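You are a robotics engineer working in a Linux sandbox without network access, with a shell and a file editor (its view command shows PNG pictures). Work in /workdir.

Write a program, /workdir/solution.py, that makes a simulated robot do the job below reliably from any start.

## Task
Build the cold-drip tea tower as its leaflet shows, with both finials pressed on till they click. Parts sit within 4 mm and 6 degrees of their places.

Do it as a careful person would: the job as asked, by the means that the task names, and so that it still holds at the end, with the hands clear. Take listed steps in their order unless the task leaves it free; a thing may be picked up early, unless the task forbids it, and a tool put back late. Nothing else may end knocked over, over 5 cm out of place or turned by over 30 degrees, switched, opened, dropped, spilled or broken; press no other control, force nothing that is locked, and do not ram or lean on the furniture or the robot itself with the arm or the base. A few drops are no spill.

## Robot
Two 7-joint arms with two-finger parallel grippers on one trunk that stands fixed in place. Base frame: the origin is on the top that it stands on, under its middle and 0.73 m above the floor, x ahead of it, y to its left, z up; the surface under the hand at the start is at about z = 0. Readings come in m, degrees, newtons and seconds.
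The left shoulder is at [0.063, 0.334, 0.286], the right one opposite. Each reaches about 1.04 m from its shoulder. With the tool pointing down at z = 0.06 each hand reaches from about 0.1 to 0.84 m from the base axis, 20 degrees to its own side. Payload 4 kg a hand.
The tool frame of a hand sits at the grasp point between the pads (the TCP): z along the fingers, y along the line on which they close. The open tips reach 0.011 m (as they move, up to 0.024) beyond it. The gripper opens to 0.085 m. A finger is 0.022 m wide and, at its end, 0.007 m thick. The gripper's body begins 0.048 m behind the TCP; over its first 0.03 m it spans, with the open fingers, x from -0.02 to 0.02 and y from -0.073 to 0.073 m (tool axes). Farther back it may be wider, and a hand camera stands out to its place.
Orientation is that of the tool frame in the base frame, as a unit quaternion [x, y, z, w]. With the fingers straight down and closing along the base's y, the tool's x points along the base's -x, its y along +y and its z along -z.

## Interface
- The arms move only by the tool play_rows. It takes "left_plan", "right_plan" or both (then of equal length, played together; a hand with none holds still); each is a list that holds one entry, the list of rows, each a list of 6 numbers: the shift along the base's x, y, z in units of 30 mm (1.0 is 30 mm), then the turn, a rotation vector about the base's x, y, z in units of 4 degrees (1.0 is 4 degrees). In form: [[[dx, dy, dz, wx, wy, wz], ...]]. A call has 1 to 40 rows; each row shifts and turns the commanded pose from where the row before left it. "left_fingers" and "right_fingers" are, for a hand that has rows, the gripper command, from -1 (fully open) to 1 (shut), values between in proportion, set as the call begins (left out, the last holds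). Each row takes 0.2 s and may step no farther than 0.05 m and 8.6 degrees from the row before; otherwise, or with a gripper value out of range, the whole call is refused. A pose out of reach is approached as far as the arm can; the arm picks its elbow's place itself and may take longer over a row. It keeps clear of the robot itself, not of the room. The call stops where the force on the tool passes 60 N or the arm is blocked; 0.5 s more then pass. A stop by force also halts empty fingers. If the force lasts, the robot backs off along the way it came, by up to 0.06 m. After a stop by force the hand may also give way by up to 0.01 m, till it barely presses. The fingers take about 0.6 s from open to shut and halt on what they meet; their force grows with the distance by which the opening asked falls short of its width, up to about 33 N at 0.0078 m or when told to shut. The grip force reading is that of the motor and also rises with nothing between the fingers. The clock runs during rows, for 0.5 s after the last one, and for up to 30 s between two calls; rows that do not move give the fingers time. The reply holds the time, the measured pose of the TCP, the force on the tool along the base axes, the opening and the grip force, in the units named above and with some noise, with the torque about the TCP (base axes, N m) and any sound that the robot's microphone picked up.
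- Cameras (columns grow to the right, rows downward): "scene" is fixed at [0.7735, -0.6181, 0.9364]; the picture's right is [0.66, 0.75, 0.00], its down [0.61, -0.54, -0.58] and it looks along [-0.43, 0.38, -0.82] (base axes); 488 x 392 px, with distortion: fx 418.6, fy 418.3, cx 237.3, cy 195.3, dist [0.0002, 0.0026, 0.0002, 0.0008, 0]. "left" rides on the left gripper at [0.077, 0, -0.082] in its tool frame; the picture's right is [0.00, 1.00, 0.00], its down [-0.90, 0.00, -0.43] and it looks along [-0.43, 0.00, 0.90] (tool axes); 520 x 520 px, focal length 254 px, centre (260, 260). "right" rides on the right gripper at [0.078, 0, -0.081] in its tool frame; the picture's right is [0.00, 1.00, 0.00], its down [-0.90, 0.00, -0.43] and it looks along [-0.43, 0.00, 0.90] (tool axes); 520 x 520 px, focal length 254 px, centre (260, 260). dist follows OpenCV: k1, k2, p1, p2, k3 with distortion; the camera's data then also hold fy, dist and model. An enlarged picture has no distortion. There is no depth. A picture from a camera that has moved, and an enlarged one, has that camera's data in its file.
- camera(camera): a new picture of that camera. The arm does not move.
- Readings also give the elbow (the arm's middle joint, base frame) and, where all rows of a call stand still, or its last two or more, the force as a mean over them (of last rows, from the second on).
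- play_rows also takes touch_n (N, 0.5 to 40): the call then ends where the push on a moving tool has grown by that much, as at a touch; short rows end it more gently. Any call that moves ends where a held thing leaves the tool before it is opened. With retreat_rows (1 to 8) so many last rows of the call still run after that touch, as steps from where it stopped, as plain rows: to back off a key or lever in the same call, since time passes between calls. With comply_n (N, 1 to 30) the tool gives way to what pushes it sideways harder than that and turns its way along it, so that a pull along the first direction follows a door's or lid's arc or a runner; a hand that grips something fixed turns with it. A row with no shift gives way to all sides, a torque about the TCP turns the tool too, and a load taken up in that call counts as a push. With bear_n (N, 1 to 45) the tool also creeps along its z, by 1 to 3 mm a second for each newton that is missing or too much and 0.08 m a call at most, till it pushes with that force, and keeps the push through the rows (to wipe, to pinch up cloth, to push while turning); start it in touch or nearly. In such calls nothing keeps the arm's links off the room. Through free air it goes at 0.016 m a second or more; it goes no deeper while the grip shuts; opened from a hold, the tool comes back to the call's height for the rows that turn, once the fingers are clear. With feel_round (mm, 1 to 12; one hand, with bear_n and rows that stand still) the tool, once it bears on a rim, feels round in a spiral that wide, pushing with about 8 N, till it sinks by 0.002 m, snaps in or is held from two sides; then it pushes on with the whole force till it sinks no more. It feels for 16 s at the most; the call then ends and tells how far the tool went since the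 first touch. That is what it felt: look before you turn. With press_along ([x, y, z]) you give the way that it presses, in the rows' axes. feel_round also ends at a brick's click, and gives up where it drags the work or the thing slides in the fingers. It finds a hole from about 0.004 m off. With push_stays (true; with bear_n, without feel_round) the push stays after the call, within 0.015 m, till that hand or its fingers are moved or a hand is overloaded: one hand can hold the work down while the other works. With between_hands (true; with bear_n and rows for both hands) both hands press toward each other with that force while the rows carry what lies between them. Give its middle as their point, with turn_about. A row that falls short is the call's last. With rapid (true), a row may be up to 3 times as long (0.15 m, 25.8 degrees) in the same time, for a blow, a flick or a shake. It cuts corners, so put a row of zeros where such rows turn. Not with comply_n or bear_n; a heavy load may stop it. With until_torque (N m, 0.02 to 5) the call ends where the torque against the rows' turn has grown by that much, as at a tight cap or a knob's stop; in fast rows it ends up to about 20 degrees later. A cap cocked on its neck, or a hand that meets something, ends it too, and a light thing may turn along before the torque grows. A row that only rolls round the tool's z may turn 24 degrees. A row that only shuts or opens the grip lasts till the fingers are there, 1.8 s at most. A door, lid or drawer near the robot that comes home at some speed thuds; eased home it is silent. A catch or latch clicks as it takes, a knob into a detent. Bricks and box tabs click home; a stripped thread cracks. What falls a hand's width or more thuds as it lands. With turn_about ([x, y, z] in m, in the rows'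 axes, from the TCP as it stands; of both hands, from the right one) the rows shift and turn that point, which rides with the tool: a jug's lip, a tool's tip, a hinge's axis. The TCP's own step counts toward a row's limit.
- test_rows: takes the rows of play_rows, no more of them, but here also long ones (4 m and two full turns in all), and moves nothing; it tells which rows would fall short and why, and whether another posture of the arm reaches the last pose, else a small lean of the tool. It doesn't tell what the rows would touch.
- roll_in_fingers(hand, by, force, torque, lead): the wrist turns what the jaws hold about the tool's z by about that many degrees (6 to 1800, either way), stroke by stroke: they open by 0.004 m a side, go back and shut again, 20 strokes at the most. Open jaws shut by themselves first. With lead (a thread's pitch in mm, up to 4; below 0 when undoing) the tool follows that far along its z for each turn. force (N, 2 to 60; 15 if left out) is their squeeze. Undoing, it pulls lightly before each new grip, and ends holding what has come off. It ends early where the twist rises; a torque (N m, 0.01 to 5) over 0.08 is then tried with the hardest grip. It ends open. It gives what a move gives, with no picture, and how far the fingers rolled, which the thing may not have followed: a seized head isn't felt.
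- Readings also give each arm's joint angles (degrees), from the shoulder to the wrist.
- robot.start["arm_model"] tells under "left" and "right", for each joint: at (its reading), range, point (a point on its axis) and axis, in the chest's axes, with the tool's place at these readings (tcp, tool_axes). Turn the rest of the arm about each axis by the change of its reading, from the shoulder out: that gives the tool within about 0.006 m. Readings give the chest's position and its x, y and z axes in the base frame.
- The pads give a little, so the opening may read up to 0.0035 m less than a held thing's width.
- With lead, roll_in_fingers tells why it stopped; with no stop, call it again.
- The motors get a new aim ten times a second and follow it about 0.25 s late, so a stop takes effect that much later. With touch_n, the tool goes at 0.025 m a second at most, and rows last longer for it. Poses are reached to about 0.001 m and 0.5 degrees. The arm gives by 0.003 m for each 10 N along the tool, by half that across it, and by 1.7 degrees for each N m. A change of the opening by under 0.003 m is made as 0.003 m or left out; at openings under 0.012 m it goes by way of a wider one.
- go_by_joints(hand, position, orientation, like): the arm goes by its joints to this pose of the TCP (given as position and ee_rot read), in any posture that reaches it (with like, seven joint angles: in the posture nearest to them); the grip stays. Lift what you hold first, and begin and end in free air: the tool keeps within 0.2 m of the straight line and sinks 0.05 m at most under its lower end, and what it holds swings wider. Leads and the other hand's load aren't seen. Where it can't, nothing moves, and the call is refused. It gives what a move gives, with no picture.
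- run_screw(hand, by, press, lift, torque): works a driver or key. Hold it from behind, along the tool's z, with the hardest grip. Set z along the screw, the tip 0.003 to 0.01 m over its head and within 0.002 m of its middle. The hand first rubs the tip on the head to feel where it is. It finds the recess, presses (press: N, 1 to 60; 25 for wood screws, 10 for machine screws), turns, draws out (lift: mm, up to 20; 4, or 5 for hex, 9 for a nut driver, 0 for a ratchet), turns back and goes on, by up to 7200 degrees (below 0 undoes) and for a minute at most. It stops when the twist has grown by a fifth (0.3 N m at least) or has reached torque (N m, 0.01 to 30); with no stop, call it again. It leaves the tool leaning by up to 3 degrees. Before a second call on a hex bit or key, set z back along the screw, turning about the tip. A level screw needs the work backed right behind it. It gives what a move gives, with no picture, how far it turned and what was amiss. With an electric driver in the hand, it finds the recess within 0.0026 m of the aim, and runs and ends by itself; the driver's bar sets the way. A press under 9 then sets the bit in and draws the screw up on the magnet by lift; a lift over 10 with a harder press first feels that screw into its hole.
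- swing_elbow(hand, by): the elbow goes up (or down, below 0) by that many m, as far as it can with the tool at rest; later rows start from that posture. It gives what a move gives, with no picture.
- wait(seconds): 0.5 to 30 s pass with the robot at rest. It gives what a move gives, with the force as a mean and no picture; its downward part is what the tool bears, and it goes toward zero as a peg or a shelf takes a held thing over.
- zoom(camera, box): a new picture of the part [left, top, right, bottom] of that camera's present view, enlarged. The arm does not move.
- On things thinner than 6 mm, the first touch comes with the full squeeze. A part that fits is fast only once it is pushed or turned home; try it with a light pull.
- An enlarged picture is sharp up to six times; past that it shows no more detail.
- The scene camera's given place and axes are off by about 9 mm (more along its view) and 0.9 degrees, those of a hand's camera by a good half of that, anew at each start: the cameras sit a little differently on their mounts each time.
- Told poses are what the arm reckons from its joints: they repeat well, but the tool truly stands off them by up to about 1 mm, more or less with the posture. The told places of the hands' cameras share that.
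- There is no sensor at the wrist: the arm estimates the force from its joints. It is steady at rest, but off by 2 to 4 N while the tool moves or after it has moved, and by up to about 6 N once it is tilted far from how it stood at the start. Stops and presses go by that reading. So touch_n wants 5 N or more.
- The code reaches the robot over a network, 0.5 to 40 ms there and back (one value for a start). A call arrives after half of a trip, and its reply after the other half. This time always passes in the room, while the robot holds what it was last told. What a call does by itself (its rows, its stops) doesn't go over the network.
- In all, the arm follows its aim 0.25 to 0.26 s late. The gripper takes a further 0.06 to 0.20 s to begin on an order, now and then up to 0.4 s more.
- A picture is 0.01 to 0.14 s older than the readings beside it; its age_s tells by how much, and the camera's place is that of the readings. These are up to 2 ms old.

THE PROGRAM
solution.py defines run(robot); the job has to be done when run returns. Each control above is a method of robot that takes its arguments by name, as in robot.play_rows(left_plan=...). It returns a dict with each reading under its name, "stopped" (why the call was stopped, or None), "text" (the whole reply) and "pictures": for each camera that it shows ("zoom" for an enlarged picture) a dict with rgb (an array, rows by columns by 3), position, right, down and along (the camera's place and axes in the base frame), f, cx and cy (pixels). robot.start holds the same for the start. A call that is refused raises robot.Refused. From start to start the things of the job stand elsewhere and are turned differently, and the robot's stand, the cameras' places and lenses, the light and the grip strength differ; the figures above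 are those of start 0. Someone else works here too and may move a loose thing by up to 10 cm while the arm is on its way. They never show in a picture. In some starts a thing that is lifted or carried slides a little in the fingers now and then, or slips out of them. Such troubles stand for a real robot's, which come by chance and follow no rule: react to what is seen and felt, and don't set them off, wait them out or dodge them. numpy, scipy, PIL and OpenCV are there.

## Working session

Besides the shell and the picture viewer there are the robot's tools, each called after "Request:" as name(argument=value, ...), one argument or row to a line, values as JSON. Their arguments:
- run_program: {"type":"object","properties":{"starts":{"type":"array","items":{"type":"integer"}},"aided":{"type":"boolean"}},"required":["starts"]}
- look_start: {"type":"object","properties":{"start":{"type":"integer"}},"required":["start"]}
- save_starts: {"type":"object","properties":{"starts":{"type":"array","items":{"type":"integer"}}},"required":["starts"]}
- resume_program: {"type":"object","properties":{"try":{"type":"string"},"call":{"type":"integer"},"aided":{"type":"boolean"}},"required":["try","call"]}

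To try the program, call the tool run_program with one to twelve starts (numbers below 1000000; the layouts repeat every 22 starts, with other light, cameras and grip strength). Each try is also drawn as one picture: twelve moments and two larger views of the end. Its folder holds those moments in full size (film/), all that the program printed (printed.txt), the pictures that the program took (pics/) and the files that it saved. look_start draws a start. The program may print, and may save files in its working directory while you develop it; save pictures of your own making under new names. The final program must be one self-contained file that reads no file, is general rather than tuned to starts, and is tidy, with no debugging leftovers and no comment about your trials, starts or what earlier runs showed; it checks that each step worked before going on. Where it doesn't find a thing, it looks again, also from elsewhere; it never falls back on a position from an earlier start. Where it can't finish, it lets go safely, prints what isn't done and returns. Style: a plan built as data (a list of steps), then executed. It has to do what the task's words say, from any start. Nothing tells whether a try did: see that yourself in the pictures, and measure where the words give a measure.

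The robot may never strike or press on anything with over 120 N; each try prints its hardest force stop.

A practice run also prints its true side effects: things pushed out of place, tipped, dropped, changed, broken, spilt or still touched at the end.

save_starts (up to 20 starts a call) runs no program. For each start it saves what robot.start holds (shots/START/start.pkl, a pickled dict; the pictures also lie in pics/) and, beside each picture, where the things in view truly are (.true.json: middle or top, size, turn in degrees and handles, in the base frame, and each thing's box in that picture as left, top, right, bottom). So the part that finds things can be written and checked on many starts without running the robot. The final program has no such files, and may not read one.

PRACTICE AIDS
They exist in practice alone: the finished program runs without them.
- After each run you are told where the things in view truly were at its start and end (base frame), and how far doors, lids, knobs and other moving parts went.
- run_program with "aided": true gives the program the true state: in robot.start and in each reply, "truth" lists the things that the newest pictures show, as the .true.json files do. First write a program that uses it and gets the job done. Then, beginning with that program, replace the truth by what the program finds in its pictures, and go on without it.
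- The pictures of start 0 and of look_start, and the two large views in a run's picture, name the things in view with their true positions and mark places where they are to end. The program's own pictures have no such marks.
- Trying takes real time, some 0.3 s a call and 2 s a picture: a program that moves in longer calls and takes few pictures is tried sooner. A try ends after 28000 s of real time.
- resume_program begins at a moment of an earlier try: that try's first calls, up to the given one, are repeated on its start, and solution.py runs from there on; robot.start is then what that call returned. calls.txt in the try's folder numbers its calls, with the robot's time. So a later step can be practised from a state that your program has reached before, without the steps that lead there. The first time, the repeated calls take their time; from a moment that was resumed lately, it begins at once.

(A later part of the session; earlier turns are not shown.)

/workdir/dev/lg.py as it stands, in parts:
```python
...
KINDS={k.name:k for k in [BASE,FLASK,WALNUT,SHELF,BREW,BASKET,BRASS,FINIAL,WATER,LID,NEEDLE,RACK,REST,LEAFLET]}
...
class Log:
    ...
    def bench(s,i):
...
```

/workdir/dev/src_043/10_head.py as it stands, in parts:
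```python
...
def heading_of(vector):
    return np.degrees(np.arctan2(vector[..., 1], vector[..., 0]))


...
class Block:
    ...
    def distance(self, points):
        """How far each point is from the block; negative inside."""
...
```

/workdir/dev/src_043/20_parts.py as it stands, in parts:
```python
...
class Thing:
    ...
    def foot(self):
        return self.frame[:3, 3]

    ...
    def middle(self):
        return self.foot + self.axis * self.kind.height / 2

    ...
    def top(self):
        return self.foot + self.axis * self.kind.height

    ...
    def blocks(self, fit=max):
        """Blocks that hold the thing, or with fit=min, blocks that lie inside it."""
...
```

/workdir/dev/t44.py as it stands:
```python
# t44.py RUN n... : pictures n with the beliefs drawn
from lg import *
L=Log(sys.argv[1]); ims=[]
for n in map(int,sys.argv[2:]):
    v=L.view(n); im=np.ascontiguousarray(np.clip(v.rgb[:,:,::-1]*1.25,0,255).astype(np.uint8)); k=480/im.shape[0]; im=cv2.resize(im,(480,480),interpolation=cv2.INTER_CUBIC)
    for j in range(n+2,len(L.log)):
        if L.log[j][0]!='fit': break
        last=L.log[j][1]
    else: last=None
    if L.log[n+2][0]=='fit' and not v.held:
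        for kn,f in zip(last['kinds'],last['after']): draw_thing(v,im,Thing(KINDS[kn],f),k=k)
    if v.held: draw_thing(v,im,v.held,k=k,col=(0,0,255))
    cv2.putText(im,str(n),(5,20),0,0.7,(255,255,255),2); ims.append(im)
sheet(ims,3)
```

```bash
cd /workdir/dev; python lg.py 043_start285 1452 1640 | awk '/   fit/{f=$0; next}{if(f)print f; f=""; print}' | cut -c1-150 | head -90
```

```text
1452 zoom right [217, 262, 304, 349]
1454    fit sight drip needle 1 q 0.68 [-0.  0.  0.] [0. 0. 0.]
1455 play r 1  t971 [541.4 218.5 134.3  45.1 -15. ] o36.4 f [ 1. -1.  2.] q3 -8  
1456 play r 1 {'fingers': 1.0} t972 [541.4 218.5 134.4  45.1 -15. ] o17.9 f [ 1. -1.  2.] q3 -8  
1457 play r 7  t974 [540.9 218.  194.6  45.1 -14.9] o17.9 f [ 0. -0.  2.] q3 -9  
1458 ## line_up 
1459 play r 11  t976 [404.6 236.5 375.5  61.2 -15.1] o0.0 f [0. 1. 2.] q3 -13 stopped in row 8 (right hand): the held thing left ['heard: thud']
1460 wait r 0 {'seconds': 1} t978 [404.5 236.4 375.4  61.1 -15. ] o0.0 f [0. 2. 2.] q3 -13  
1461 !! {'text': 'the drip needle is not where it was', 'where': ['seat', '<genexpr>', 'offer', 'line_up', 'overlook', 'go', 'arrive', 'check_hold']}
1462 ## recover the drip needle is not where it was
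1463 ## search 
1464 play r 21 {'fingers': -1.0} t983 [464.1 187.3 252.6 -41.1  30. ] o85.2 f [ 0. -1.  1.] q3 -2  
1465 camera right 
1467 play r 21 {'fingers': -1.0} t988 [334.1 120.4 282.   58.6 -14.9] o85.2 f [-1.  0.  2.] q3 -7  
1468 camera right 
1470 play r 5 {'fingers': -1.0} t990 [399.2 179.1 278.5  83.7   0.1] o85.2 f [ 2. -0.  2.] q3 -10  
1471 camera right 
1473 play r 8 {'fingers': -1.0} t992 [447.  194.4 258.3 133.6  -0.2] o85.2 f [ 2. -1.  2.] q3 -18  
1474 camera right 
1490    fit fit_tumbled drip needle 1 q 0.45 [ 2.4  0.3 -0.6] [ 0.2 -0.6 -0. ]
1491 ## seat panel 8: seat the drip needle
1492 ## shift 
1493 ## pick 
1494 play r 17  t1004 [ 428.9 -238.8  429.6   13.7   -0.2] o85.2 f [ 3. -2.  2.] q3 5  
1495 play l 12 {'fingers': 0.15} t1007 [369.7 486.2 159.   90.3  37.9] o35.6 f [ 1.  1. -1.] q3 -3  
1496 zoom left [188, 86, 337, 235]
1504    fit fit_tumbled drip needle 1 q 0.24 [ 1.8 -1.9 -2.5] [-2.3  1.8  0. ]
1505 !! {'text': 'the drip needle is not where it was', 'where': ['seat', 'fetch', 'shift', 'pick', 'take_hold', 'sight']}
1506 ## recover the drip needle is not where it was
1507 play l 12 {'touch_n': 15} t1011 [369.3 486.4 219.6  90.3  37.7] o35.6 f [-1.  0. -3.] q3 -3  
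1508 ## search 
1509 play l 21 {'fingers': -1.0} t1016 [412.5 367.  253.9 -56.9  30.2] o85.2 f [ 1.  1. -3.] q3 -37  
1510 go_b l 0  t1018 [412.3 366.9 253.9 -57.1  30.4] o85.2 f [ 1.  0. -4.] q3 -2  
1511 camera left 
1513 play l 12 {'fingers': -1.0} t1021 [313.1 412.8 258.4  18.5   0.1] o85.2 f [ 2. -2. -2.] q3 12  
1514 camera left 
1516 play l 2 {'fingers': -1.0} t1022 [313.7 413.5 278.4  18.3   0.1] o85.2 f [-0.  0. -3.] q3 12  
1517 camera left 
1519 play l 12 {'fingers': -1.0} t1025 [365.5 509.6 253.3  93.2  29.7] o85.2 f [-1. -1. -2.] q3 28  
1520 camera left 
1549    fit fit_tumbled drip needle 1 q 0.56 [-0.1 -1.9 -6.1] [-0.5 -3.9 -0. ]
1550 ## seat panel 8: seat the drip needle
1551 ## shift 
1552 ## pick 
1553 play l 6 {'fingers': 0.15} t1042 [380.2 401.7 158.9  88.6  38.3] o36.8 f [ 1. -0. -2.] q3 23  
1554 zoom left [178, 0, 351, 173]
1562    fit fit_tumbled drip needle 1 q 0.41 [ 1.7 -1.2  3.4] [-0.2  4.4  0. ]
1563 !! {'text': 'the drip needle is not where it was', 'where': ['seat', 'fetch', 'shift', 'pick', 'take_hold', 'sight']}
1564 ## recover the drip needle is not where it was
1565 play l 12 {'touch_n': 15} t1046 [379.8 402.  219.2  88.7  38.1] o36.8 f [-1. -1. -5.] q3 24  
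1566 ## search 
1567 play l 21 {'fingers': -1.0} t1051 [421.6 368.1 253.2 -57.4  30. ] o84.8 f [ 1.  0. -2.] q3 -8  
1568 camera left 
1570 play l 12 {'fingers': -1.0} t1054 [323.3 415.1 258.   17.9  -0.2] o84.8 f [ 2.  0. -3.] q3 6  
1571 camera left 
1573 play l 2 {'fingers': -1.0} t1055 [323.5 414.  278.5  17.8  -0.2] o84.8 f [-0.  0. -4.] q3 6  
1574 camera left 
1576 play l 12 {'fingers': -1.0} t1058 [376.7 510.4 253.1  92.8  30. ] o84.8 f [-2. -1. -3.] q3 21  
1577 camera left 
1606    fit fit_tumbled drip needle 1 q 0.28 [-0.2 -0.2 -0.3] [-0.1 -0.2 -0. ]
1607 ## seat panel 8: seat the drip needle
1608 ## shift 
1609 ## pick 
1610 play l 6 {'fingers': 0.15} t1072 [390.4 402.8 159.7  89.6  30.2] o36.4 f [-0. -1. -2.] q3 16  
1611 zoom left [171, 0, 359, 188]
1619    fit fit_tumbled drip needle 1 q 0.45 [-0.   1.7  1.1] [-0.  -7.8 -0. ]
1620 ## pick 
1621 play l 14  t1076 [219.7 674.4 430.6  64.7   0.1] o36.4 f [ 1. -0. -0.] q3 28  
1622 play r 29 {'fingers': 0.15} t1083 [385.6 412.9 158.7  90.  -29.8] o36.4 f [-1.  2.  1.] q3 -18  
1623 zoom right [199, 204, 321, 326]
1628    fit fit_tumbled drip needle 1 q 0.30 [-1.9 -0.1 -0.9] [-1.5 -0.2  0. ]
1629 !! {'text': 'the drip needle is not where it was', 'where': ['seat', 'fetch', 'pick', 'take_hold', 'sight']}
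1630 ## recover the drip needle is not where it was
1631 play r 12 {'touch_n': 15} t1086 [385.4 413.1 218.1  90.1 -29.7] o36.4 f [ 0. -0.  1.] q3 -18  
1632 ## search 
1633 play r 10 {'fingers': -1.0} t1088 [332.2 331.5 281.1  67.8 -15. ] o85.2 f [ 2. -1.  1.] q3 -8  
1634 camera right 
1636 play r 2 {'fingers': -1.0} t1090 [333.9 330.9 281.2  67.8 -15. ] o85.2 f [ 2. -1.  1.] q3 -8  
1637 camera right 
1639 play r 2 {'fingers': -1.0} t1090 [330.5 326.8 301.   67.8 -15. ] o85.2 f [ 1. -2. -0.] q3 -8  
```

```bash
cd /workdir/dev; python t44.py 043_start285 1465 1468 1471 1474 1496 1554; python - <<'E'
from lg import *
L=Log('043_start285')
for i,(n,kw,r) in enumerate(L.log):
    if i>1460 and n=='mark' and kw['name']=='seat':
        t=[Thing(KINDS[k],f) for k,f in kw['things'] if k=='drip needle']
        print(i,[(x.foot.round(),x.top.round()) for x in t])
b=L.bench(1462); print(b.edge[:3,3],heading_of(b.edge[:3,0]),b.base.foot,b.base.heading)
E
```

```text
1491 [(array([371., 381.,  24.]), array([370., 482.,   9.]))]
1550 [(array([381., 483.,   2.]), array([380., 383.,  25.]))]
1607 [(array([391., 488.,   2.]), array([391., 387.,  21.]))]
1649 [(array([293., 383.,  16.]), array([263., 382., 114.]))]
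1774 []
1821 [(array([ 382., -244.,    1.]), array([ 370., -183.,   83.]))]
1881 [(array([-144.,  411.,    2.]), array([-67., 345.,  10.]))]
1923 [(array([-27., 321., 120.]), array([-129.,  318.,  126.]))]
1995 [(array([802., -51., 120.]), array([ 872., -125.,  115.]))]
2083 [(array([-135.,  -83.,    1.]), array([-89., -63.,  90.]))]
2089 [(array([-135.,  -83.,    1.]), array([-89., -63.,  90.]))]
2094 [(array([-135.,  -83.,    1.]), array([-89., -63.,  90.]))]
2140 [(array([-120.,  -49.,   33.]), array([-96., -71., 130.]))]
2239 [(array([-260.,   74.,   36.]), array([-158.,   73.,   40.]))]
2283 [(array([-197.,  -45.,   17.]), array([-179.,    2.,  106.]))]
[  0. 388.   0.] 0.0 [301.61 249.94  -1.22] 84.74214572231648
```

View /workdir/dev/a.png

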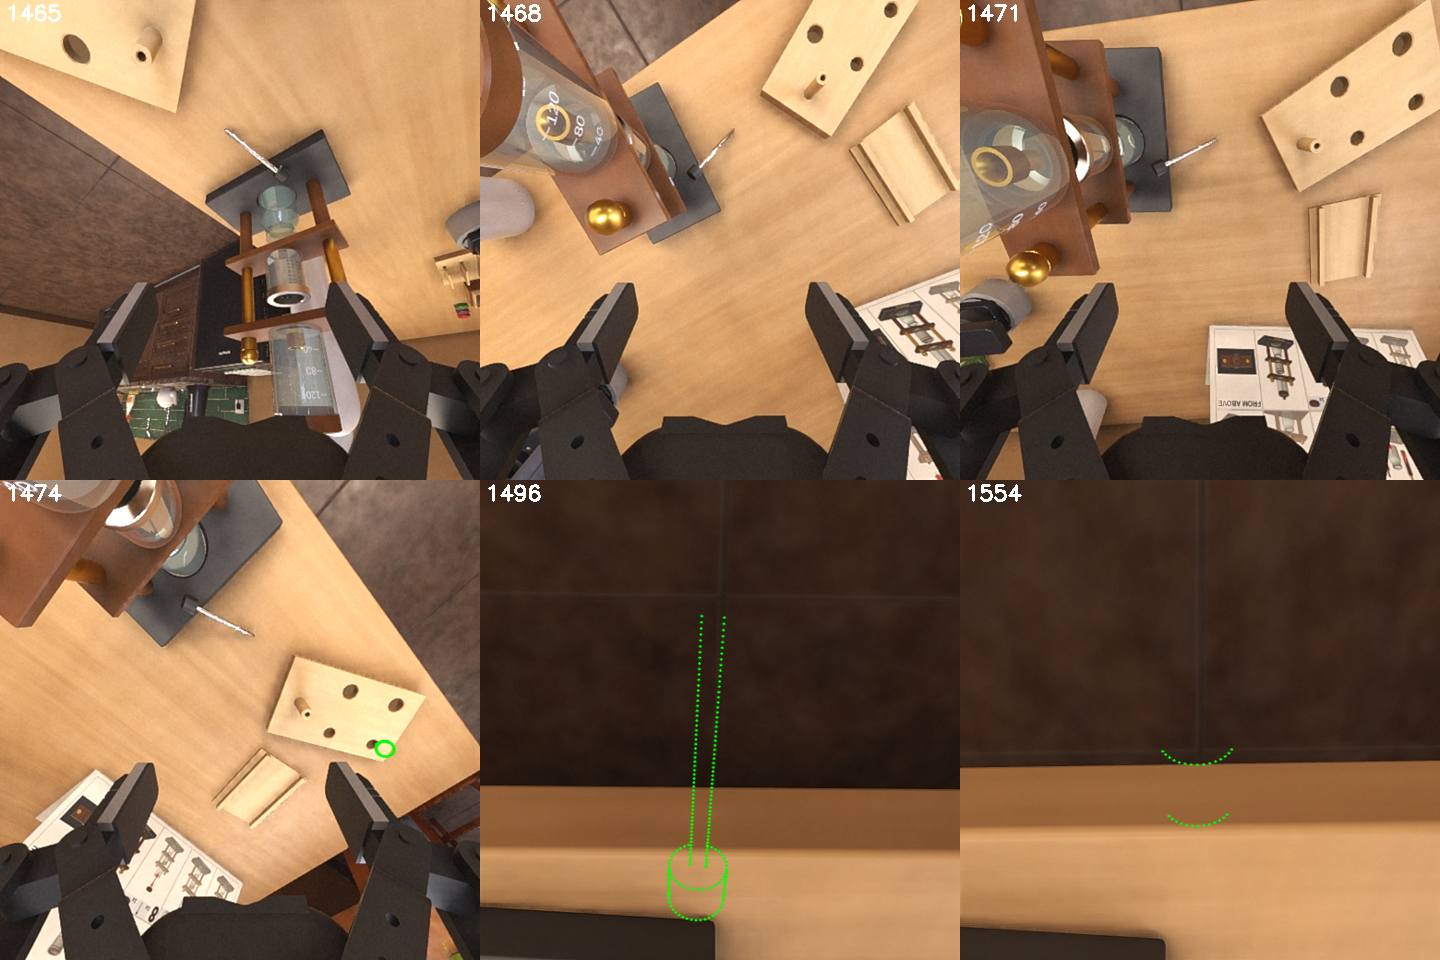

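```bash
cd /workdir/dev; python lg.py 043_start299 740 1305 | awk '/   fit/{f=$0; next}{if(f)print f; f=""; print}' | grep -v "zoom\|camera" | cut -c1-130 | awk 'NR<22 || NR>70' | head -120; python - <<'E'
from lg import *
L=Log('043_start299'); last=None
for i,(n,kw,r) in enumerate(L.log):
    if 700<i<1400 and n=='mark':
        t=[Thing(KINDS[k],f) for k,f in kw['things'] if k in('finial','lid')]
        s=str([(x.kind.name[:3],x.middle.round().tolist(),round(x.lean),round(x.heading)) for x in t])
        if s!=last: print(i,kw['name'],s)
        last=s
E
```

```text
740 play r 1 {'fingers': 1.0} t534 [167.9 322.7  26.8  -3.9  44.2] o21.1 f [ 0. -1.  1.] q3 -16  
741 play r 5  t536 [167.8 322.4  77.1  -3.9  44.2] o21.1 f [ 1. -0.  0.] q3 -16  
742 ## put_down 
743 play r 34  t538 [234.8 256.5 118.7   0.4  37.6] o0.0 f [-0.  0.  0.] q3 -14 stopped in row 8 (right hand): the held thing left
744 wait r 0 {'seconds': 1} t540 [234.7 256.6 118.9   0.3  37.6] o0.0 f [-0.  0.  0.] q3 -14  
745 !! {'text': 'the finial is not where it was', 'where': ['seat', 'fetch', 'shift', 'put_down', 'go', 'arrive', 'check_hold']}
746 ## recover the finial is not where it was
747 play r 13 {'touch_n': 15} t543 [235.5 256.6 179.    0.1  37.6] o0.0 f [ 0. -0.  0.] q3 -15  
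748 ## search 
749 play r 5 {'fingers': -1.0} t544 [231.1 256.7 265.1  -0.6  15.1] o85.1 f [ 0. -0. -0.] q3 -7  
752 play r 12 {'fingers': -1.0} t547 [189.6 136.  232.6  74.7 -15. ] o85.1 f [-0.  1.  0.] q3 -21  
755 play r 4 {'fingers': -1.0} t549 [206.4 198.6 277.8  74.5   0. ] o85.1 f [-1. -1.  0.] q3 -12  
758 play r 12 {'fingers': -1.0} t552 [273.9 225.9 257.2 149.3   0.1] o85.1 f [-1. -1. -1.] q3 -27  
761 play r 20  t559 [ 428.7 -238.   429.4   13.8    0. ] o85.1 f [ 0.  0. -1.] q3 3  
762 play l 20 {'fingers': -1.0} t564 [515.  211.4 369.7  41.1   0. ] o85.1 f [ 1. -1. -0.] q3 -18  
765 play l 7 {'fingers': -1.0} t567 [331.9 269.  370.6  31.6  14.9] o85.1 f [ 1. -1.  2.] q3 -17  
768 play l 11 {'fingers': -1.0} t570 [ 87.9 155.4 369.9 -40.3  14.9] o85.1 f [ 2. -1.  0.] q3 -42  
769 go_b l 0  t573 [ 88.4 155.3 369.4 -40.6  14.9] o85.1 f [ 2. -1.  0.] q3 -3  
772 play l 8 {'fingers': -1.0} t576 [ 41.9 -65.2 367.1 -36.3   0.1] o85.1 f [ 0. -2. -0.] q3 -15  
775 play l 32  t583 [220.3 674.6 429.4  65.3   0.3] o85.1 f [ 0. -1. -1.] q3 49  
776 go_b l 0  t586 [220.5 674.6 429.1  65.3   0.4] o85.1 f [ 1. -1.  0.] q3 2  
906 go_b l 0  t724 [ 41.6 -65.4 367.8 -36.    0.5] o85.1 f [-0. -2. -0.] q3 -3  
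909 play l 32  t731 [220.2 675.  429.5  65.3   0.1] o85.1 f [ 1. -2.  0.] q3 60  
910 go_b l 0  t735 [220.3 675.3 429.6  65.2   0.3] o85.1 f [ 1. -1.  0.] q3 3  
911 play r 16 {'fingers': -1.0} t738 [109.7 -68.5 371.7 123.5  15.3] o85.1 f [-1.  1. -0.] q3 -35  
912 go_b r 0  t740 [110.3 -68.3 371.4 123.2  15.2] o85.1 f [-2. -1. -0.] q3 -4  
915 play r 8 {'fingers': -1.0} t744 [318.4 -61.7 370.5  91.6  15.2] o85.1 f [ 0. -0. -0.] q3 14  
918 play r 7 {'fingers': -1.0} t746 [352.5 123.8 368.8 112.    0. ] o85.1 f [-0. -1.  0.] q3 8  
921 play r 11 {'fingers': -1.0} t749 [618.9 -24.9 339.   89.6 -15.2] o85.1 f [-1. -1. -0.] q3 9  
924 play r 7 {'fingers': -1.0} t752 [ 542.7 -175.4  368.    72.6    0. ] o85.1 f [-0. -1. -0.] q3 16  
927 play r 9  t760 [ 428.4 -237.9  430.    14.    -0.1] o85.1 f [-1. -1. -0.] q3 28  
928 play l 18 {'fingers': -1.0} t765 [529.3 301.8 368.3 -59.1  -0. ] o85.1 f [ 1. -0.  0.] q3 -33  
929 go_b l 0  t767 [528.8 302.2 369.  -59.    0.2] o85.1 f [ 0. -1. -1.] q3 -0  
932 play l 9 {'fingers': -1.0} t770 [314.2 215.4 370.2 -68.4  15. ] o85.1 f [ 2. -0. -0.] q3 -11  
935 play l 12 {'fingers': -1.0} t774 [ 31.6 156.3 370.6 219.9  15.2] o85.1 f [ 1. -1.  0.] q3 -42  
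936 go_b l 0  t776 [ 32.1 155.8 370.2 220.   15.2] o85.1 f [ 1. -1.  0.] q3 -4  
939 play l 18 {'fingers': -1.0} t781 [134.  -58.1 367.8 223.8   0.2] o85.1 f [ 2. -2.  0.] q3 12  
942 play l 24  t787 [411.1 485.1 423.8   7.9   0.2] o85.1 f [-1. -1.  1.] q3 64  
943 go_b l 0  t790 [411.4 485.  423.3   7.7   0.1] o85.1 f [ 0. -2.  1.] q3 2  
944 play l 9  t793 [220.2 674.1 429.   65.    0.1] o85.1 f [ 1. -2.  1.] q3 24  
945 play r 12 {'fingers': -1.0} t796 [164.  -84.7 371.4  22.9  14.9] o85.1 f [-1. -1.  0.] q3 5  
948 play r 8 {'fingers': -1.0} t798 [ 357.  -105.1  371.    -8.7   15.1] o85.1 f [ 0. -1. -1.] q3 23  
951 play r 11 {'fingers': -1.0} t802 [271.7 167.1 369.1  12.3   0.1] o85.1 f [-0. -1. -1.] q3 15  
954 play r 7 {'fingers': -1.0} t804 [470.3 157.6 340.1 -10.3 -14.9] o85.1 f [ 0. -1. -1.] q3 23  
957 play r 9 {'fingers': -1.0} t807 [505.5 -92.3 367.5 -27.3   0.2] o85.1 f [-0. -1. -0.] q3 25  
960 ## seat panel 6: seat the finial (first)
961 ## pick 
962 play r 37 {'fingers': 0.06} t825 [188.2 178.5 162.7 221.   19.5] o39.6 f [-0. -0. -0.] q3 -17  
963 go_b r 0  t826 [188.3 178.7 162.7 221.   19.5] o39.6 f [-1. -1. -1.] q3 -3  
964 play r 4 {'fingers': 0.06} t828 [157.5 222.9  90.5 239.9  30.1] o39.6 f [-1. -1.  0.] q3 13  
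996    fit sight finial 1 q 0.35 [ 2.2 -5.9  0. ] [0. 0. 0.]
997 ## shift 
998 ## pick 
999 play r 40 {'fingers': 0.06} t841 [301.1 173.5 283.5 -18.5  -0.5] o39.6 f [ 0. -0. -0.] q3 52  
1000 play r 10 {'fingers': 0.06} t844 [369.  301.6 161.9 -50.9  29.7] o39.6 f [ 0. -1.  0.] q3 39  
1001 go_b r 0  t847 [368.9 301.9 161.8 -50.9  29.7] o39.6 f [-0. -1. -1.] q3 0  
1034    fit sight finial 1 q 0.49 [ 0.7 -2.8  0. ] [-0.  0.  0.]
1037 play r 17 {'touch_n': 8} t852 [368.8 299.8  79.  -53.9  30. ] o39.6 f [-0. -0. -0.] q3 -1  
1040    fit sight finial 1 q 0.78 [-0.3  0.6  0. ] [ 0.  0. -0.]
1041 play r 1  t853 [368.6 300.1  78.5 -53.8  29.9] o39.6 f [ 0. -1. -0.] q3 -1  
1042 play r 11 {'touch_n': 8} t856 [368.2 300.7  28.4 -53.8  29.9] o39.6 f [-1. -1.  0.] q3 -2  
1045    fit sight finial 1 q 0.75 [ 0.2 -0.5  0. ] [ 1.2  0.  -0.1]
1046 play r 1  t857 [367.6 299.6  28.7 -54.7  29.9] o39.6 f [ 0. -0.  2.] q3 -2  
1047 play r 1 {'fingers': 1.0} t858 [367.8 299.7  29.1 -54.7  29.9] o21.1 f [-1. -0.  1.] q3 -2  
1048 play r 6  t860 [368.3 299.4  78.3 -54.7  29.9] o21.1 f [-1. -1. -1.] q3 -1  
1049 ## put_down 
1050 play r 18  t864 [308.  270.7 111.6  41.2 -28.2] o21.1 f [-1. -1.  0.] q3 12  
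1051 go_b r 0  t866 [307.6 270.7 111.5  41.1 -27.9] o21.1 f [-1. -2. -0.] q3 1  
1052 play r 7  t868 [306.2 270.9 214.1  35.5 -41.4] o21.1 f [-1. -1.  0.] q3 21  
1053 go_b r 0  t870 [306.2 270.8 213.7  35.5 -41.3] o21.1 f [-1. -0. -1.] q3 1  
1054 play r 4  t871 [305.1 272.  173.9  30.  -55.2] o21.1 f [-0. -0.  1.] q3 34  
1055 go_b r 0  t874 [304.9 271.8 173.6  29.9 -55.4] o21.1 f [-1. -1. -0.] q3 -1  
1056 play r 4  t875 [304.8 272.2  86.1  30.  -55.4] o21.1 f [-1. -1.  0.] q3 0  
1057 ## lower 
1058 play r 22 {'touch_n': 8} t880 [305.1 272.2  28.8  30.  -55.3] o21.1 f [-2. -0.  1.] q3 0 stopped in row 22 (right hand): the 
1059 wait r 0 {'seconds': 1} t882 [305.  271.3  29.   30.1 -55.4] o21.1 f [-1. -2.  1.] q3 0  
1060 ## let_go 
1061 play r 1 {'fingers': 0.06} t882 [304.8 271.4  29.   30.  -55.2] o39.9 f [-1. -1.  0.] q3 0  
1062 play r 6  t884 [305.  271.6  78.4  30.  -55.2] o39.9 f [-1. -1. -0.] q3 -0  
1063 ## pick 
1064 play r 10 {'fingers': 0.06} t888 [320.2 279.5 159.9  60.1   0.1] o39.9 f [-0. -0.  0.] q3 -46  
1065 go_b r 0  t890 [319.3 279.5 159.9  60.    0.1] o39.9 f [-1. -1.  1.] q3 -1  
1097    fit sight finial 1 q 0.56 [2.4 3.3 0. ] [-0.  0.  0.]
1100 play r 15 {'touch_n': 8} t896 [319.7 284.3  87.7  60.    0.1] o39.9 f [-1.  0.  0.] q3 -1  
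1103    fit sight finial 1 q 0.79 [-0.1  0.5  0. ] [ 0.  0. -0.]
1104 play r 1  t896 [319.8 284.4  88.3  60.    0.1] o39.9 f [-1.  0.  0.] q3 -1  
1105 play r 13 {'touch_n': 8} t900 [319.7 284.3  27.7  60.    0.1] o39.9 f [-1. -2.  1.] q3 -1  
1108    fit sight finial 1 q 0.80 [-0.1  0.   0. ] [ 0.  0. -0.]
1109 play r 1  t900 [319.7 284.4  27.9  60.    0.1] o39.9 f [-1. -2.  1.] q3 -1  
1110 play r 1 {'fingers': 1.0} t901 [319.8 284.4  28.   60.    0.1] o21.5 f [-0. -2.  1.] q3 -1  
1111 play r 7  t903 [319.7 284.4  88.   60.    0.1] o21.5 f [-2. -0. -1.] q3 -1  
1112 ## line_up 
1113 play r 12  t906 [292.3  84.2 311.9  51.1  -0. ] o21.5 f [ 0. -0. -0.] q3 -1  
1117    fit sight_tower base 10 q 0.59 [ 1.  -0.5  0. ] [0.  0.  0.3]
1118 play r 3  t908 [346.1  40.  301.5  50.8  -0. ] o21.5 f [-1. -1. -0.] q3 2  
1122    fit sight_tower base 10 q 0.68 [ 0.3 -0.5 -1.4] [ 0.   0.  -0.2]
1123 play r 3  t910 [320.7  61.5 286.   50.9   0. ] o21.5 f [-1. -1.  0.] q3 1  
1127    fit sight_tower base 10 q 0.65 [ 0.1  0.1 -0.1] [0.  0.  0.1]
1139    fit line_up brass column 1 q 0.69 [-0.5  0.3  0. ] [0. 0. 0.]
1140 play r 4 {'touch_n': 14} t913 [320.6  61.3 270.8  50.9   0. ] o21.5 f [-1. -0.  0.] q3 1  
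1141 ## lower 
1142 play r 9 {'touch_n': 8} t916 [321.1  62.3 251.1  50.9   0. ] o21.5 f [-1. -1.  2.] q3 1 stopped in row 9 (right hand): the fo
1143 wait r 0 {'seconds': 1} t918 [320.7  61.3 251.3  50.9   0. ] o21.5 f [-1.  0.  0.] q3 1  
1154    fit fit_held finial 1 q 0.58 [0.5 0.9 1.9] [-0.  -5.3 -0. ]
1155 ## let_go 
1156 play r 1 {'fingers': 0.06} t919 [320.7  61.3 251.2  50.9   0. ] o39.9 f [-1. -0. -0.] q3 1  
1157 play r 6  t920 [320.5  61.4 300.9  50.8   0. ] o39.9 f [-0. -1.  0.] q3 0  
1160    fit inspect finial 1 q 0.80 [ 0.3 -0.   0. ] [ 0.  0. -0.]
1161 ## press panel 6: press the finial (first)
1162 play r 3 {'fingers': 1.0} t922 [320.5  61.3 304.7  59.7   0. ] o0.0 f [ 1. -1. -1.] q3 -2  
1166    fit sight_tower base 11 q 0.61 [-0.7  0.6  0. ] [0.  0.  0.1]
1169    fit inspect finial 1 q 0.82 [0.8 0.1 0. ] [0. 0. 0.]
1170 play r 2 {'fingers': 1.0} t923 [320.8  62.1 306.   60.3   0. ] o0.0 f [ 0. -1.  1.] q3 -2  
1171 play r 1  t924 [320.8  62.4 281.6  60.3   0.2] o0.0 f [-1. -0. -0.] q3 -2  
1172 play r 20 {'touch_n': 18} t928 [321.3  63.1 273.8  59.7  -0.2] o0.0 f [-1. -1.  0.] q3 -2 stopped in row 18 (right hand): the
1173 play r 2  t929 [320.5  61.6 305.8  60.3   0.4] o0.0 f [ 0. -0.  0.] q3 -2  
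1174 ## seat panel 6: seat the finial (second)
1175 ## shift 
1176 play r 13 {'fingers': -1.0} t933 [ 58.9 172.  176.2  30.5 -15. ] o85.1 f [-2. -1.  0.] q3 5  
1181 play r 11 {'fingers': -1.0} t936 [174.7 157.7 175.9 102.5 -15.1] o85.1 f [-0.  1. -1.] q3 -26  
742 put_down [('lid', [143.0, 197.0, 9.0], 0, 0), ('fin', [388.0, 318.0, 11.0], 86, -81)]
880 recover [('lid', [143.0, 197.0, 9.0], 0, 0)]
960 seat [('lid', [143.0, 197.0, 9.0], 0, 0), ('fin', [364.0, 311.0, 11.0], 86, -71), ('fin', [160.0, 229.0, 14.0], 0, 0)]
997 shift [('lid', [143.0, 197.0, 9.0], 0, 0), ('fin', [364.0, 311.0, 11.0], 86, -71), ('fin', [150.0, 226.0, 11.0], 86, 32)]
1049 put_down [('lid', [143.0, 197.0, 9.0], 0, 0), ('fin', [150.0, 226.0, 11.0], 86, 32)]
1060 let_go [('lid', [143.0, 197.0, 9.0], 0, 0), ('fin', [150.0, 226.0, 11.0], 86, 32), ('fin', [320.0, 280.0, 14.0], 0, 30)]
1112 line_up [('lid', [143.0, 197.0, 9.0], 0, 0), ('fin', [150.0, 226.0, 11.0], 86, 32)]
1155 let_go [('fin', [321.0, 62.0, 237.0], 0, 6), ('lid', [143.0, 197.0, 9.0], 0, 0), ('fin', [150.0, 226.0, 11.0], 86, 32)]
1174 seat [('fin', [321.0, 62.0, 236.0], 0, 6), ('lid', [143.0, 197.0, 9.0], 0, 0), ('fin', [150.0, 226.0, 11.0], 86, 32)]
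1222 recover [('fin', [321.0, 62.0, 236.0], 0, 6), ('lid', [143.0, 197.0, 9.0], 0, 0), ('fin', [151.0, 222.0, 11.0], 86, -183)]
1223 search [('fin', [321.0, 62.0, 236.0], 0, 6), ('lid', [143.0, 197.0, 9.0], 0, 0)]
```

```bash
cd /workdir/dev; cat drop2_tail.py; cat drop_set.py | head -40; cat src/50_view.py | sed -n 95,351p
```

```text
# ---- dev only: let parts fall once at the end of the first lift
_pick0 = Builder.pick; _DROPPED = []
def _pick(self, arm, thing, grasp):
    ok = _pick0(self, arm, thing, grasp); n = len(self.bench.built)
    if ok and n not in _DROPPED:
        _DROPPED.append(n); rng = np.random.default_rng(n + int(abs(self.bench.base.foot[0]) * 10))
        self.slide(arm, shifted(pose_of(arm.aim), [*rng.normal(0, 1.0, 2), 0]))
        self.rig.fingers(arm, min(arm.opening + 7, 85)); self.rig.call('wait', seconds=1); self.rig.fingers(arm, 0)
        print('dropped', thing.kind.name); self.check_hold(arm)
    return ok
Builder.pick = _pick
from lg import *
from t17 import survey_views
TN={'flask':'drip flask','shelf':'tower shelf','brew glass':'short brew glass','leaf basket':'leaf basket','finial':'tower finial','water glass':'tall water glass','lid':'tank lid','walnut column':'walnut column','brass column':'brass column','drip needle':'drip needle'}
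def cases(g):
    for run in sorted(glob.glob('/workdir/runs/'+g+'/log.pkl')):
        run=run.split('/')[-2]; L=Log(run)
        for i in marks(L,'drop'):
            kw=L.log[i][1]; kind=KINDS[kw['arg']]; j=next((j for j in range(i,len(L.log)) if L.log[j][0]=='dropped'),None)
            if j is None: continue
            b=full_bench(L,i); vs=[]
            for n in L.log[j][1]['views']:
                v=L.view(n); v.arm.datum=L.log[n+1][1]['datum']; v.arm.camera=L.log[n+1][1]['camera']; vs.append(v)
            T={}
            for v in vs:
                for t in v.truth:
                    if t['name']==TN[kind.name]:
                        c=np.array(t['centre'])*1000
                        k=next((k for k in T if np.linalg.norm(np.array(k)-c)<15),tuple(c)); T.setdefault(k,[]).append(t)
            yield run,i,kind,kw['near'],b,vs,T
    return points[~hidden], directions[~hidden]


@dataclass
class Edges:
    """For points on an outline: the edges that a picture shows across it."""
    points: np.ndarray
    across: np.ndarray        # square to the outline and to the line of sight
    pixel: np.ndarray         # the size of a pixel at the point
    offsets: np.ndarray       # how far across the strongest few edges lie
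    strengths: np.ndarray     # from 0 for grain to 1 for a plain edge

    @staticmethod
    def joined(parts):
        return Edges(*(np.concatenate(column) for column in zip(*(vars(part).values() for part in parts))))

    def lever(self, pivot):
        """How far each point moves across for a shift and for a turn about the pivot."""
        return np.hstack([self.across, np.radians(np.cross(self.points - pivot, self.across))])

    def match(self, moved, tolerance):
        """How well each edge meets its point, once the points have moved across by so much."""
        width = np.hypot(tolerance, 0.6 * self.pixel)[:, None]
        return self.strengths * np.exp(-0.5 * ((self.offsets - moved[..., None]) / width) ** 2)


def find_edges(view, thing, blocks, reach):
    """Look for edges across as much of a thing's outline as shows."""
    hand = view.fingers + view.load * (thing is not view.arm.held)
    return edges_across(view, *visible_outline(thing, view.eye, blocks + hand), reach)


def pad_edges(view, reach):
    """Look for the edges of the open fingers' pads."""
    lines = [placed(view.tool, np.multiply(line, [1, side, 1])) for line in PAD_LINES for side in (-1, 1)]
    if edges := edges_across(view, *map(np.array, dotted(lines, 1.5)), reach):
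        edges.strengths *= PAD_WEIGHT
    return edges


def edges_across(view, points, directions, reach, few=4):
    """The edges across an outline, up to a distance; None if too little of it is in the picture."""
    shown = view.shows(view.project(points), 3)
    if shown.sum() < 8:
        return None
    points, directions = points[shown], directions[shown]
    across = unit(np.cross(directions, points - view.eye))
    pixel = within(view.frame, points)[:, 2] / view.focal
    step = 0.6 * np.median(pixel)
    blur = max(1.7, min(reach / 12, 0.8) / step)
    side = int(reach / step + 2 * blur + 2)
    line = points[:, None] + across[:, None] * (step * np.arange(-side, side + 1))[:, None]
    lines = [line + directions[:, None] * along * max(step, 0.25) for along in (-3, -1.5, 0, 1.5, 3)]
    colours = view.colours(np.vstack(lines)).reshape(len(lines), *line.shape).mean(0)
    slope = np.linalg.norm(gaussian_filter1d(colours, blur, axis=1, order=1, mode="nearest"), axis=2)
    left, middle, right = slope[:, :-2], slope[:, 1:-1], slope[:, 2:]
    places = np.arange(1 - side, side) + (left - right) / np.minimum(2 * (left + right - 2 * middle), -1e-9)
    grain = (0.4 + 0.008 * colours.mean(2)[:, 1:-1]) / blur * 1.5
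    rival = maximum_filter1d(middle, 2 * int(3.5 * blur) + 1, axis=1) + 1e-6
    strengths = (middle > left) * (middle >= right) * middle ** 2 / (middle ** 2 + grain ** 2) * np.sqrt(middle / rival)
    best = np.argsort(-strengths, axis=1)[:, :few]
    return Edges(points, across, pixel, np.take_along_axis(np.clip(places, -side, side), best, 1) * step,
                 np.take_along_axis(strengths, best, 1))


def best_guess(edges, lever, tolerance):
    """Of many changes within their spreads, the one that brings the most points onto edges."""
    count = lever.shape[1]
    guesses = qmc.Halton(count, seed=0).random(min(30 * 5 ** count, 2500)) * 2 - 1
    some = np.linspace(0, len(lever) - 1, min(len(lever), 300)).astype(int)
    fewer = Edges(*(column[some] for column in vars(edges).values()))
    return guesses[fewer.match(guesses @ lever[some].T, tolerance).max(2).sum(1).argmax()]


def settle(edges, lever, change, tolerances):
    """The change, in units of its own spread, that draws the points onto the edges nearest to them."""
    rows = np.arange(len(lever))
    for tolerance in tolerances:
        match = edges.match(lever @ change, tolerance)
        best = match.argmax(1)
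        weights = match[rows, best] / (0.5 ** 2 + edges.pixel ** 2)
        change = np.linalg.solve((lever.T * weights) @ lever + np.eye(len(change)),
                                 (lever.T * weights) @ edges.offsets[rows, best])
    return change


def moved(frame, pivot, change):
    """The frame after a shift and a turn about the pivot, both along the base's axes."""
    return frame_at(pivot) @ nudged(np.eye(4), change) @ frame_at(-pivot) @ frame


def fit(views, things, freedoms, blocks):
    """Move things as one till their outlines meet the edges in the views; how well they then do, from 0 to 1.

    Each row of freedoms is a shift and a turn by which the things may be off.
    """
    freedoms, kind = np.array(freedoms, float), things[0].kind
    shifts, turns = np.linalg.norm(freedoms.reshape(-1, 2, 3), axis=2).T
    size = (shifts + np.radians(turns) * max(kind.radius, kind.height / 2)).max()
    for reach in (size + 1, min(size, 3), 1.5):
        found = [find_edges(view, thing, blocks + solid_blocks(t for t in things if t is not thing), reach)
                 for thing in things for view in views]
        if not any(found):
            return 0.0
        edges, pivot = Edges.joined(filter(None, found)), things[0].middle
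        lever = edges.lever(pivot) @ freedoms.T
        tolerance = max(reach / 7, 0.3)
        change = best_guess(edges, lever, tolerance) if reach > size else np.zeros(len(freedoms))
        change = settle(edges, lever, change, np.geomspace(tolerance, max(tolerance / 2, 0.25), 6))
        for thing in things:
            thing.frame = moved(thing.frame, pivot, change @ freedoms)
    return edges.match(lever @ change, 0.4).max(1).sum() / (len(lever) + 5)


def sliding(reach, turn=0):
    """The freedoms of a thing that stays on its level."""
    return [[reach, 0, 0, 0, 0, 0], [0, reach, 0, 0, 0, 0]] + [[0, 0, 0, 0, 0, turn]] * bool(turn)


def fit_best(views, thing, tries, blocks):
    """Fit a thing from several starts (frame, freedoms, handicap) and keep the best; how well that fits."""
    results = []
    for thing.frame, freedoms, handicap in tries:
        quality = fit(views, [thing], freedoms, blocks)
        results.append((quality - handicap, quality, thing.frame))
    _, quality, thing.frame = max(results, key=lambda result: result[0])
    return quality


def end_for_end(frame, length):
    return nudged(frame, np.array([0, 0, length, 0, 180, 0]))


def tumbling(thing, reach):
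    """The freedoms of a part that may also be higher or lower and lean any way."""
    turn = 42 * reach / max(thing.kind.radius, thing.kind.height / 2)
    axes = thing.frame[:3, :3 if thing.kind.slab else 2].T
    return sliding(reach) + [[0, 0, reach * 0.6, 0, 0, 0]] + [[0, 0, 0, *axis * turn] for axis in axes]


def fit_tumbled(views, thing, reach, blocks):
    """Fit a rod that may be at any height and have any lean; with a long reach, also farther along or end for end."""
    if reach >= 8:
        ways = [thing.frame, end_for_end(thing.frame, thing.kind.height)]
        fit_best(views, thing, [(way @ frame_at(UP * shift), tumbling(thing, reach), 0.05 * bool(shift))
                                for way in ways if way[2, 2] > -0.3 for shift in (-14, 0, 14)], blocks)
    quality = fit(views, [thing], tumbling(thing, min(reach, 4)), blocks)
    if thing.lying:
        thing.frame = aimed(thing.foot - UP * min(thing.points[:, 2].min(), 0), thing.axis)
    return quality


def fit_resting(views, thing, reach, blocks, others=()):
    """Fit a part that rests in one of its stances, from its frame and from these other ones."""
    kind, frames = thing.kind, [thing.frame, *others]
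    if reach >= 8 and thing.lying:
        frames.append(moved(thing.frame, thing.middle, np.array([0, 0, 0, 0, 0, 180])))
    upright, lying = sliding(reach, reach * 0.7 * bool(kind.slab)), sliding(reach, min(70 * reach / kind.height, 16))
    tries = [(frame, upright if abs(frame[2, 2]) > 0.9 else lying, 0.08 * (frame[2, 2] < -0.9)) for frame in frames]
    return fit_best(views, thing, tries, blocks)


def fit_loose(views, thing, reach, blocks):
    """Fit a part on the table or a holder; a fallen column has its peg at the end where the views show brass."""
    fitter = fit_tumbled if thing.kind in RODS and thing.tumbled else fit_resting
    quality = fitter(views, thing, reach, blocks)
    if not (views and reach >= 8 and thing.kind in COLUMNS and abs(thing.axis[2]) < 0.3):
        return quality
    body = thing.kind.profile[1][1]
    peg = np.array([circle(2.5, body + z, count=6) for z in range(4, 14, 2)])

    def yellowness(frame):
        logs = np.log([view.colours(placed(frame, peg)) + 4 for view in views])
        return np.mean(logs[..., 1] - logs[..., 2])

    thing.frame = max(thing.frame, end_for_end(thing.frame, body), key=yellowness)
    return fitter(views, thing, 4, blocks)


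def fit_any_way(views, thing, reach, blocks):
    """Fit a small part in all its stances and headings, and again round the best place."""
    for spread in (reach, reach / 2):
        ways = [stood(thing.kind, stance, thing.middle, thing.heading + turn)
                for stance in thing.kind.stances for turn in range(0, 360, 30 if stance[0] % 180 else 360)]
        quality = fit_resting(views, thing, spread, blocks, ways)
    return quality


def fit_held(view, arm):
    """Fit the part in the fingers: it is as it was gripped, unless a slide or a swing explains the view better.

    Returns whether it plainly shows; a finial, which turns easily between the pads, also has to be straight.
    """
    thing, across = arm.held, view.tool[:3, 1]
    thing.frame = view.tool @ arm.grip
    pads = placed(view.tool, UP * (finger_tip(thing.kind.width) - 8))
    still, slide = [*0.5 * across, 0, 0, 0], [0, 0, 5, 0, 0, 0]
    swing = [*np.cross(np.radians(8 * across), thing.middle - pads), *8 * across]
    tries = [(thing.frame, [still], 0)]
    for drop in range(-8, min(slide_room(thing.kind), 34), 8):
        slid = frame_at(-UP * drop) @ thing.frame
        tries += [(slid, [still, slide], 0.03 + 0.002 * abs(drop)), (slid, [still, slide, swing], 0.2)]
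    quality = fit_best([view], thing, tries, [])
    arm.grip = np.linalg.inv(view.tool) @ thing.frame
    return quality > 0.66 and thing.lean < 7 if thing.kind is FINIAL else quality > thing.kind.plain


def shown_share(view, thing, blocks):
    """The share of a thing's outline that the view shows."""
    points = visible_outline(thing, view.eye, blocks + view.fingers + view.load)[0]
    return view.shows(view.project(points), 3).sum() / max(len(visible_outline(thing, view.eye, [])[0]), 1)


def match_readings(arm, views):
    """Work out the lever and the fixed shift by which the camera's told place differs from the tool's."""
    rows = np.vstack([np.hstack([view.reading[:3, :3], np.eye(3)]) for view in views] + [0.1 * np.eye(6)[3:]])
    gaps = np.concatenate([(view.told - view.reading)[:3, 3] for view in views] + [np.zeros(3)])
    arm.camera[:3, 3], shift = np.split(np.linalg.lstsq(rows, gaps, rcond=None)[0], 2)
    arm.datum = frame_at(-shift)


def calibrate(arm, views, thing, blocks):
    """Work out how the arm's camera truly sits, from views of the open fingers and of one thing.

    Returns how well the worse of the two then meets the edges, from 0 to 1.
    """
    spread, freedoms = np.diag([16, 16, 20, 0.5, 0.5, 0.5]), np.array(sliding(15, 3))

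    def lever(view, edges, loose):
        own = -edges.lever(view.eye) @ np.kron(np.eye(2), view.frame[:3, :3]) @ spread
        return np.hstack([own, edges.lever(thing.middle) @ freedoms.T * loose])

    def gathered(reach, pad_reach):
        found = [(view, pad_edges(view, pad_reach), 0) for view in views if pad_reach]
        found += [(view, find_edges(view, thing, blocks, reach), 1) for view in views if reach]
        found = [each for each in found if each[1]]
        return Edges.joined(edges for _, edges, _ in found), np.vstack([lever(*each) for each in found])

    def guess_shift(reach):
        edges, levers = gathered(0, reach)
        shift = best_guess(edges, levers[:, :3] * reach / 22, reach / 10) * reach / 22
        arm.mount = nudged(arm.mount, np.append(shift, [0, 0, 0]) @ spread)

    def draw_in(reaches, pad_reach):
        for reach in reaches:
            change = settle(*gathered(reach, pad_reach), np.zeros(9), np.geomspace(reach / 2, reach / 6, 10))
            arm.mount = nudged(arm.mount, change[:6] @ spread)
            thing.frame = moved(thing.frame, thing.middle, change[6:] @ freedoms)

    guess_shift(22)
    fit(views, [thing], freedoms, blocks)
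    draw_in((14, 9, 6, 4), 0)
    guess_shift(5)
    draw_in((6, 4, 3, 2), 2)
    pads = gathered(0, 2)[0]
    pad_quality = pads.match(np.zeros(len(pads.points)), 0.4).max(1).mean() / PAD_WEIGHT
    return min(fit(views, [thing], sliding(1), blocks), pad_quality)
```

```bash
cd /workdir/dev; cat > t66.py <<'E'
from lg import *
for run in sorted(sum([glob.glob('/workdir/runs/'+g+'/log.pkl') for g in sys.argv[1:]],[])):
    run=run.split('/')[-2]; L=Log(run); g=None
    for i,(n,kw,r) in enumerate(L.log):
        if n!='play_rows' or isinstance(r,str): continue
        h='left' if 'left_plan' in kw else 'right'
        if kw.get(h+'_fingers')==1.0 and r[h+'_opening']>0.005: g=(r['time'],np.array(r[h+'_position'])*1000,r[h+'_opening']*1000)
        if r['stopped'] and 'held thing left' in r['stopped']:
            p=np.array(r[h+'_position'])*1000; b=L.bench(i); k=next(kw for n,kw,r in L.log[i:] if n=='setback')['text'][4:14]
            print(run,i,k,'dt %.1f'%(r['time']-g[0]),'dz %.0f dxy %.0f'%(p[2]-g[1][2],np.linalg.norm((p-g[1])[:2])),'base %.0f'%b.base.blocks()[0].distance(p*[1,1,0]+[0,0,10]))
E
python t66.py '02[2-9]*' '03[2-4]*' '037*' '043*'; grep -l "'drop'" *.py; ls -d ../runs/*/ | sed 's/_start.*//' | uniq -c | awk '{printf "%s:%s ", substr($2,9), $1}'
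```

```text
022_start43 244 walnut col dt 2.1 dz 77 dxy 1 base 219
022_start43 961 finial is  dt 2.0 dz 50 dxy 1 base 186
023_start39 220 walnut col dt 2.3 dz 77 dxy 0 base 233
024_start39 540 brass colu dt 2.2 dz 73 dxy 0 base 139
026_start26 858 brass colu dt 2.0 dz 72 dxy 1 base 194
026_start28 1444 finial is  dt 3.1 dz 135 dxy 1 base 123
027_start39 852 finial is  dt 17.1 dz 162 dxy 21 base 214
027_start39 925 finial is  dt 10.1 dz 151 dxy 246 base 104
027_start42 1173 lid is not dt 2.0 dz 60 dxy 1 base 217
028_start48 1499 finial is  dt 16.6 dz 25 dxy 52 base 99
028_start53 614 brew glass dt 1.4 dz 50 dxy 0 base 307
029_start104 557 brass colu dt 1.8 dz 63 dxy 0 base 255
029_start104 1044 finial is  dt 1.6 dz 54 dxy 0 base 153
029_start123 312 shelf is n dt 1.6 dz 43 dxy 1 base 120
029_start123 910 finial is  dt 1.5 dz 50 dxy 0 base 178
029_start132 423 leaf baske dt 1.3 dz 36 dxy 1 base 171
032_start147 541 brass colu dt 4.2 dz 154 dxy 41 base 196
032_start147 718 shelf is n dt 3.7 dz 138 dxy 14 base 219
033_start151 1056 finial is  dt 9.0 dz 18 dxy 205 base 169
033_start153 981 finial is  dt 1.7 dz 50 dxy 1 base 190
034_start157 929 finial is  dt 6.4 dz 99 dxy 182 base 152
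034_start215 775 finial is  dt 4.0 dz 195 dxy 70 base 65
034_start219 991 finial is  dt 11.1 dz 64 dxy 91 base 266
034_start233 753 finial is  dt 9.5 dz 112 dxy 155 base 99
034_start233 1124 finial is  dt 14.1 dz 28 dxy 52 base 121
037_start247 1005 finial is  dt 9.5 dz 166 dxy 3 base 110
037_start251 476 leaf baske dt 3.3 dz 152 dxy 15 base 126
037_start251 570 brass colu dt 4.8 dz 181 dxy 215 base 54
037_start251 1205 lid is not dt 1.5 dz 34 dxy 1 base 101
037_start252 381 brew glass dt 3.7 dz 176 dxy 63 base 46
037_start254 1041 finial is  dt 9.1 dz 51 dxy 40 base 207
037_start255 709 finial is  dt 9.0 dz 69 dxy 146 base 121
037_start255 1026 finial is  dt 4.3 dz 80 dxy 25 base 160
037_start259 1175 lid is not dt 1.7 dz 60 dxy 0 base 83
037_start259 1212 lid is not dt 2.5 dz 60 dxy 0 base 85
043_start270 625 shelf is n dt 2.3 dz 60 dxy 1 base 112
043_start285 1130 finial is  dt 4.2 dz 121 dxy 20 base 283
043_start285 1459 drip needl dt 4.1 dz 241 dxy 138 base 44
043_start299 618 shelf is n dt 3.5 dz 225 dxy 1 base 107
043_start299 743 finial is  dt 3.7 dz 92 dxy 94 base 144
043_start299 877 finial is  dt 1.4 dz 38 dxy 1 base 177
043_start300 720 finial is  dt 1.5 dz 43 dxy 1 base 128
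043_start300 1246 lid is not dt 1.7 dz 56 dxy 0 base 158
drop_set.py
drop_tail.py
002:1 004:1 005:1 006:1 007:1 008:1 009:1 010:1 011:1 012:3 013:2 014:1 015:11 016:2 017:2 018:6 019:2 020:12 021:6 022:6 023:6 024:6 025:4 026:4 027:6 028:4 029:6 030:3 031:2 032:8 033:8 034:12 035:1 036:1 037:12 038:1 039:1 040:1 041:1 042:1 043:12 
```

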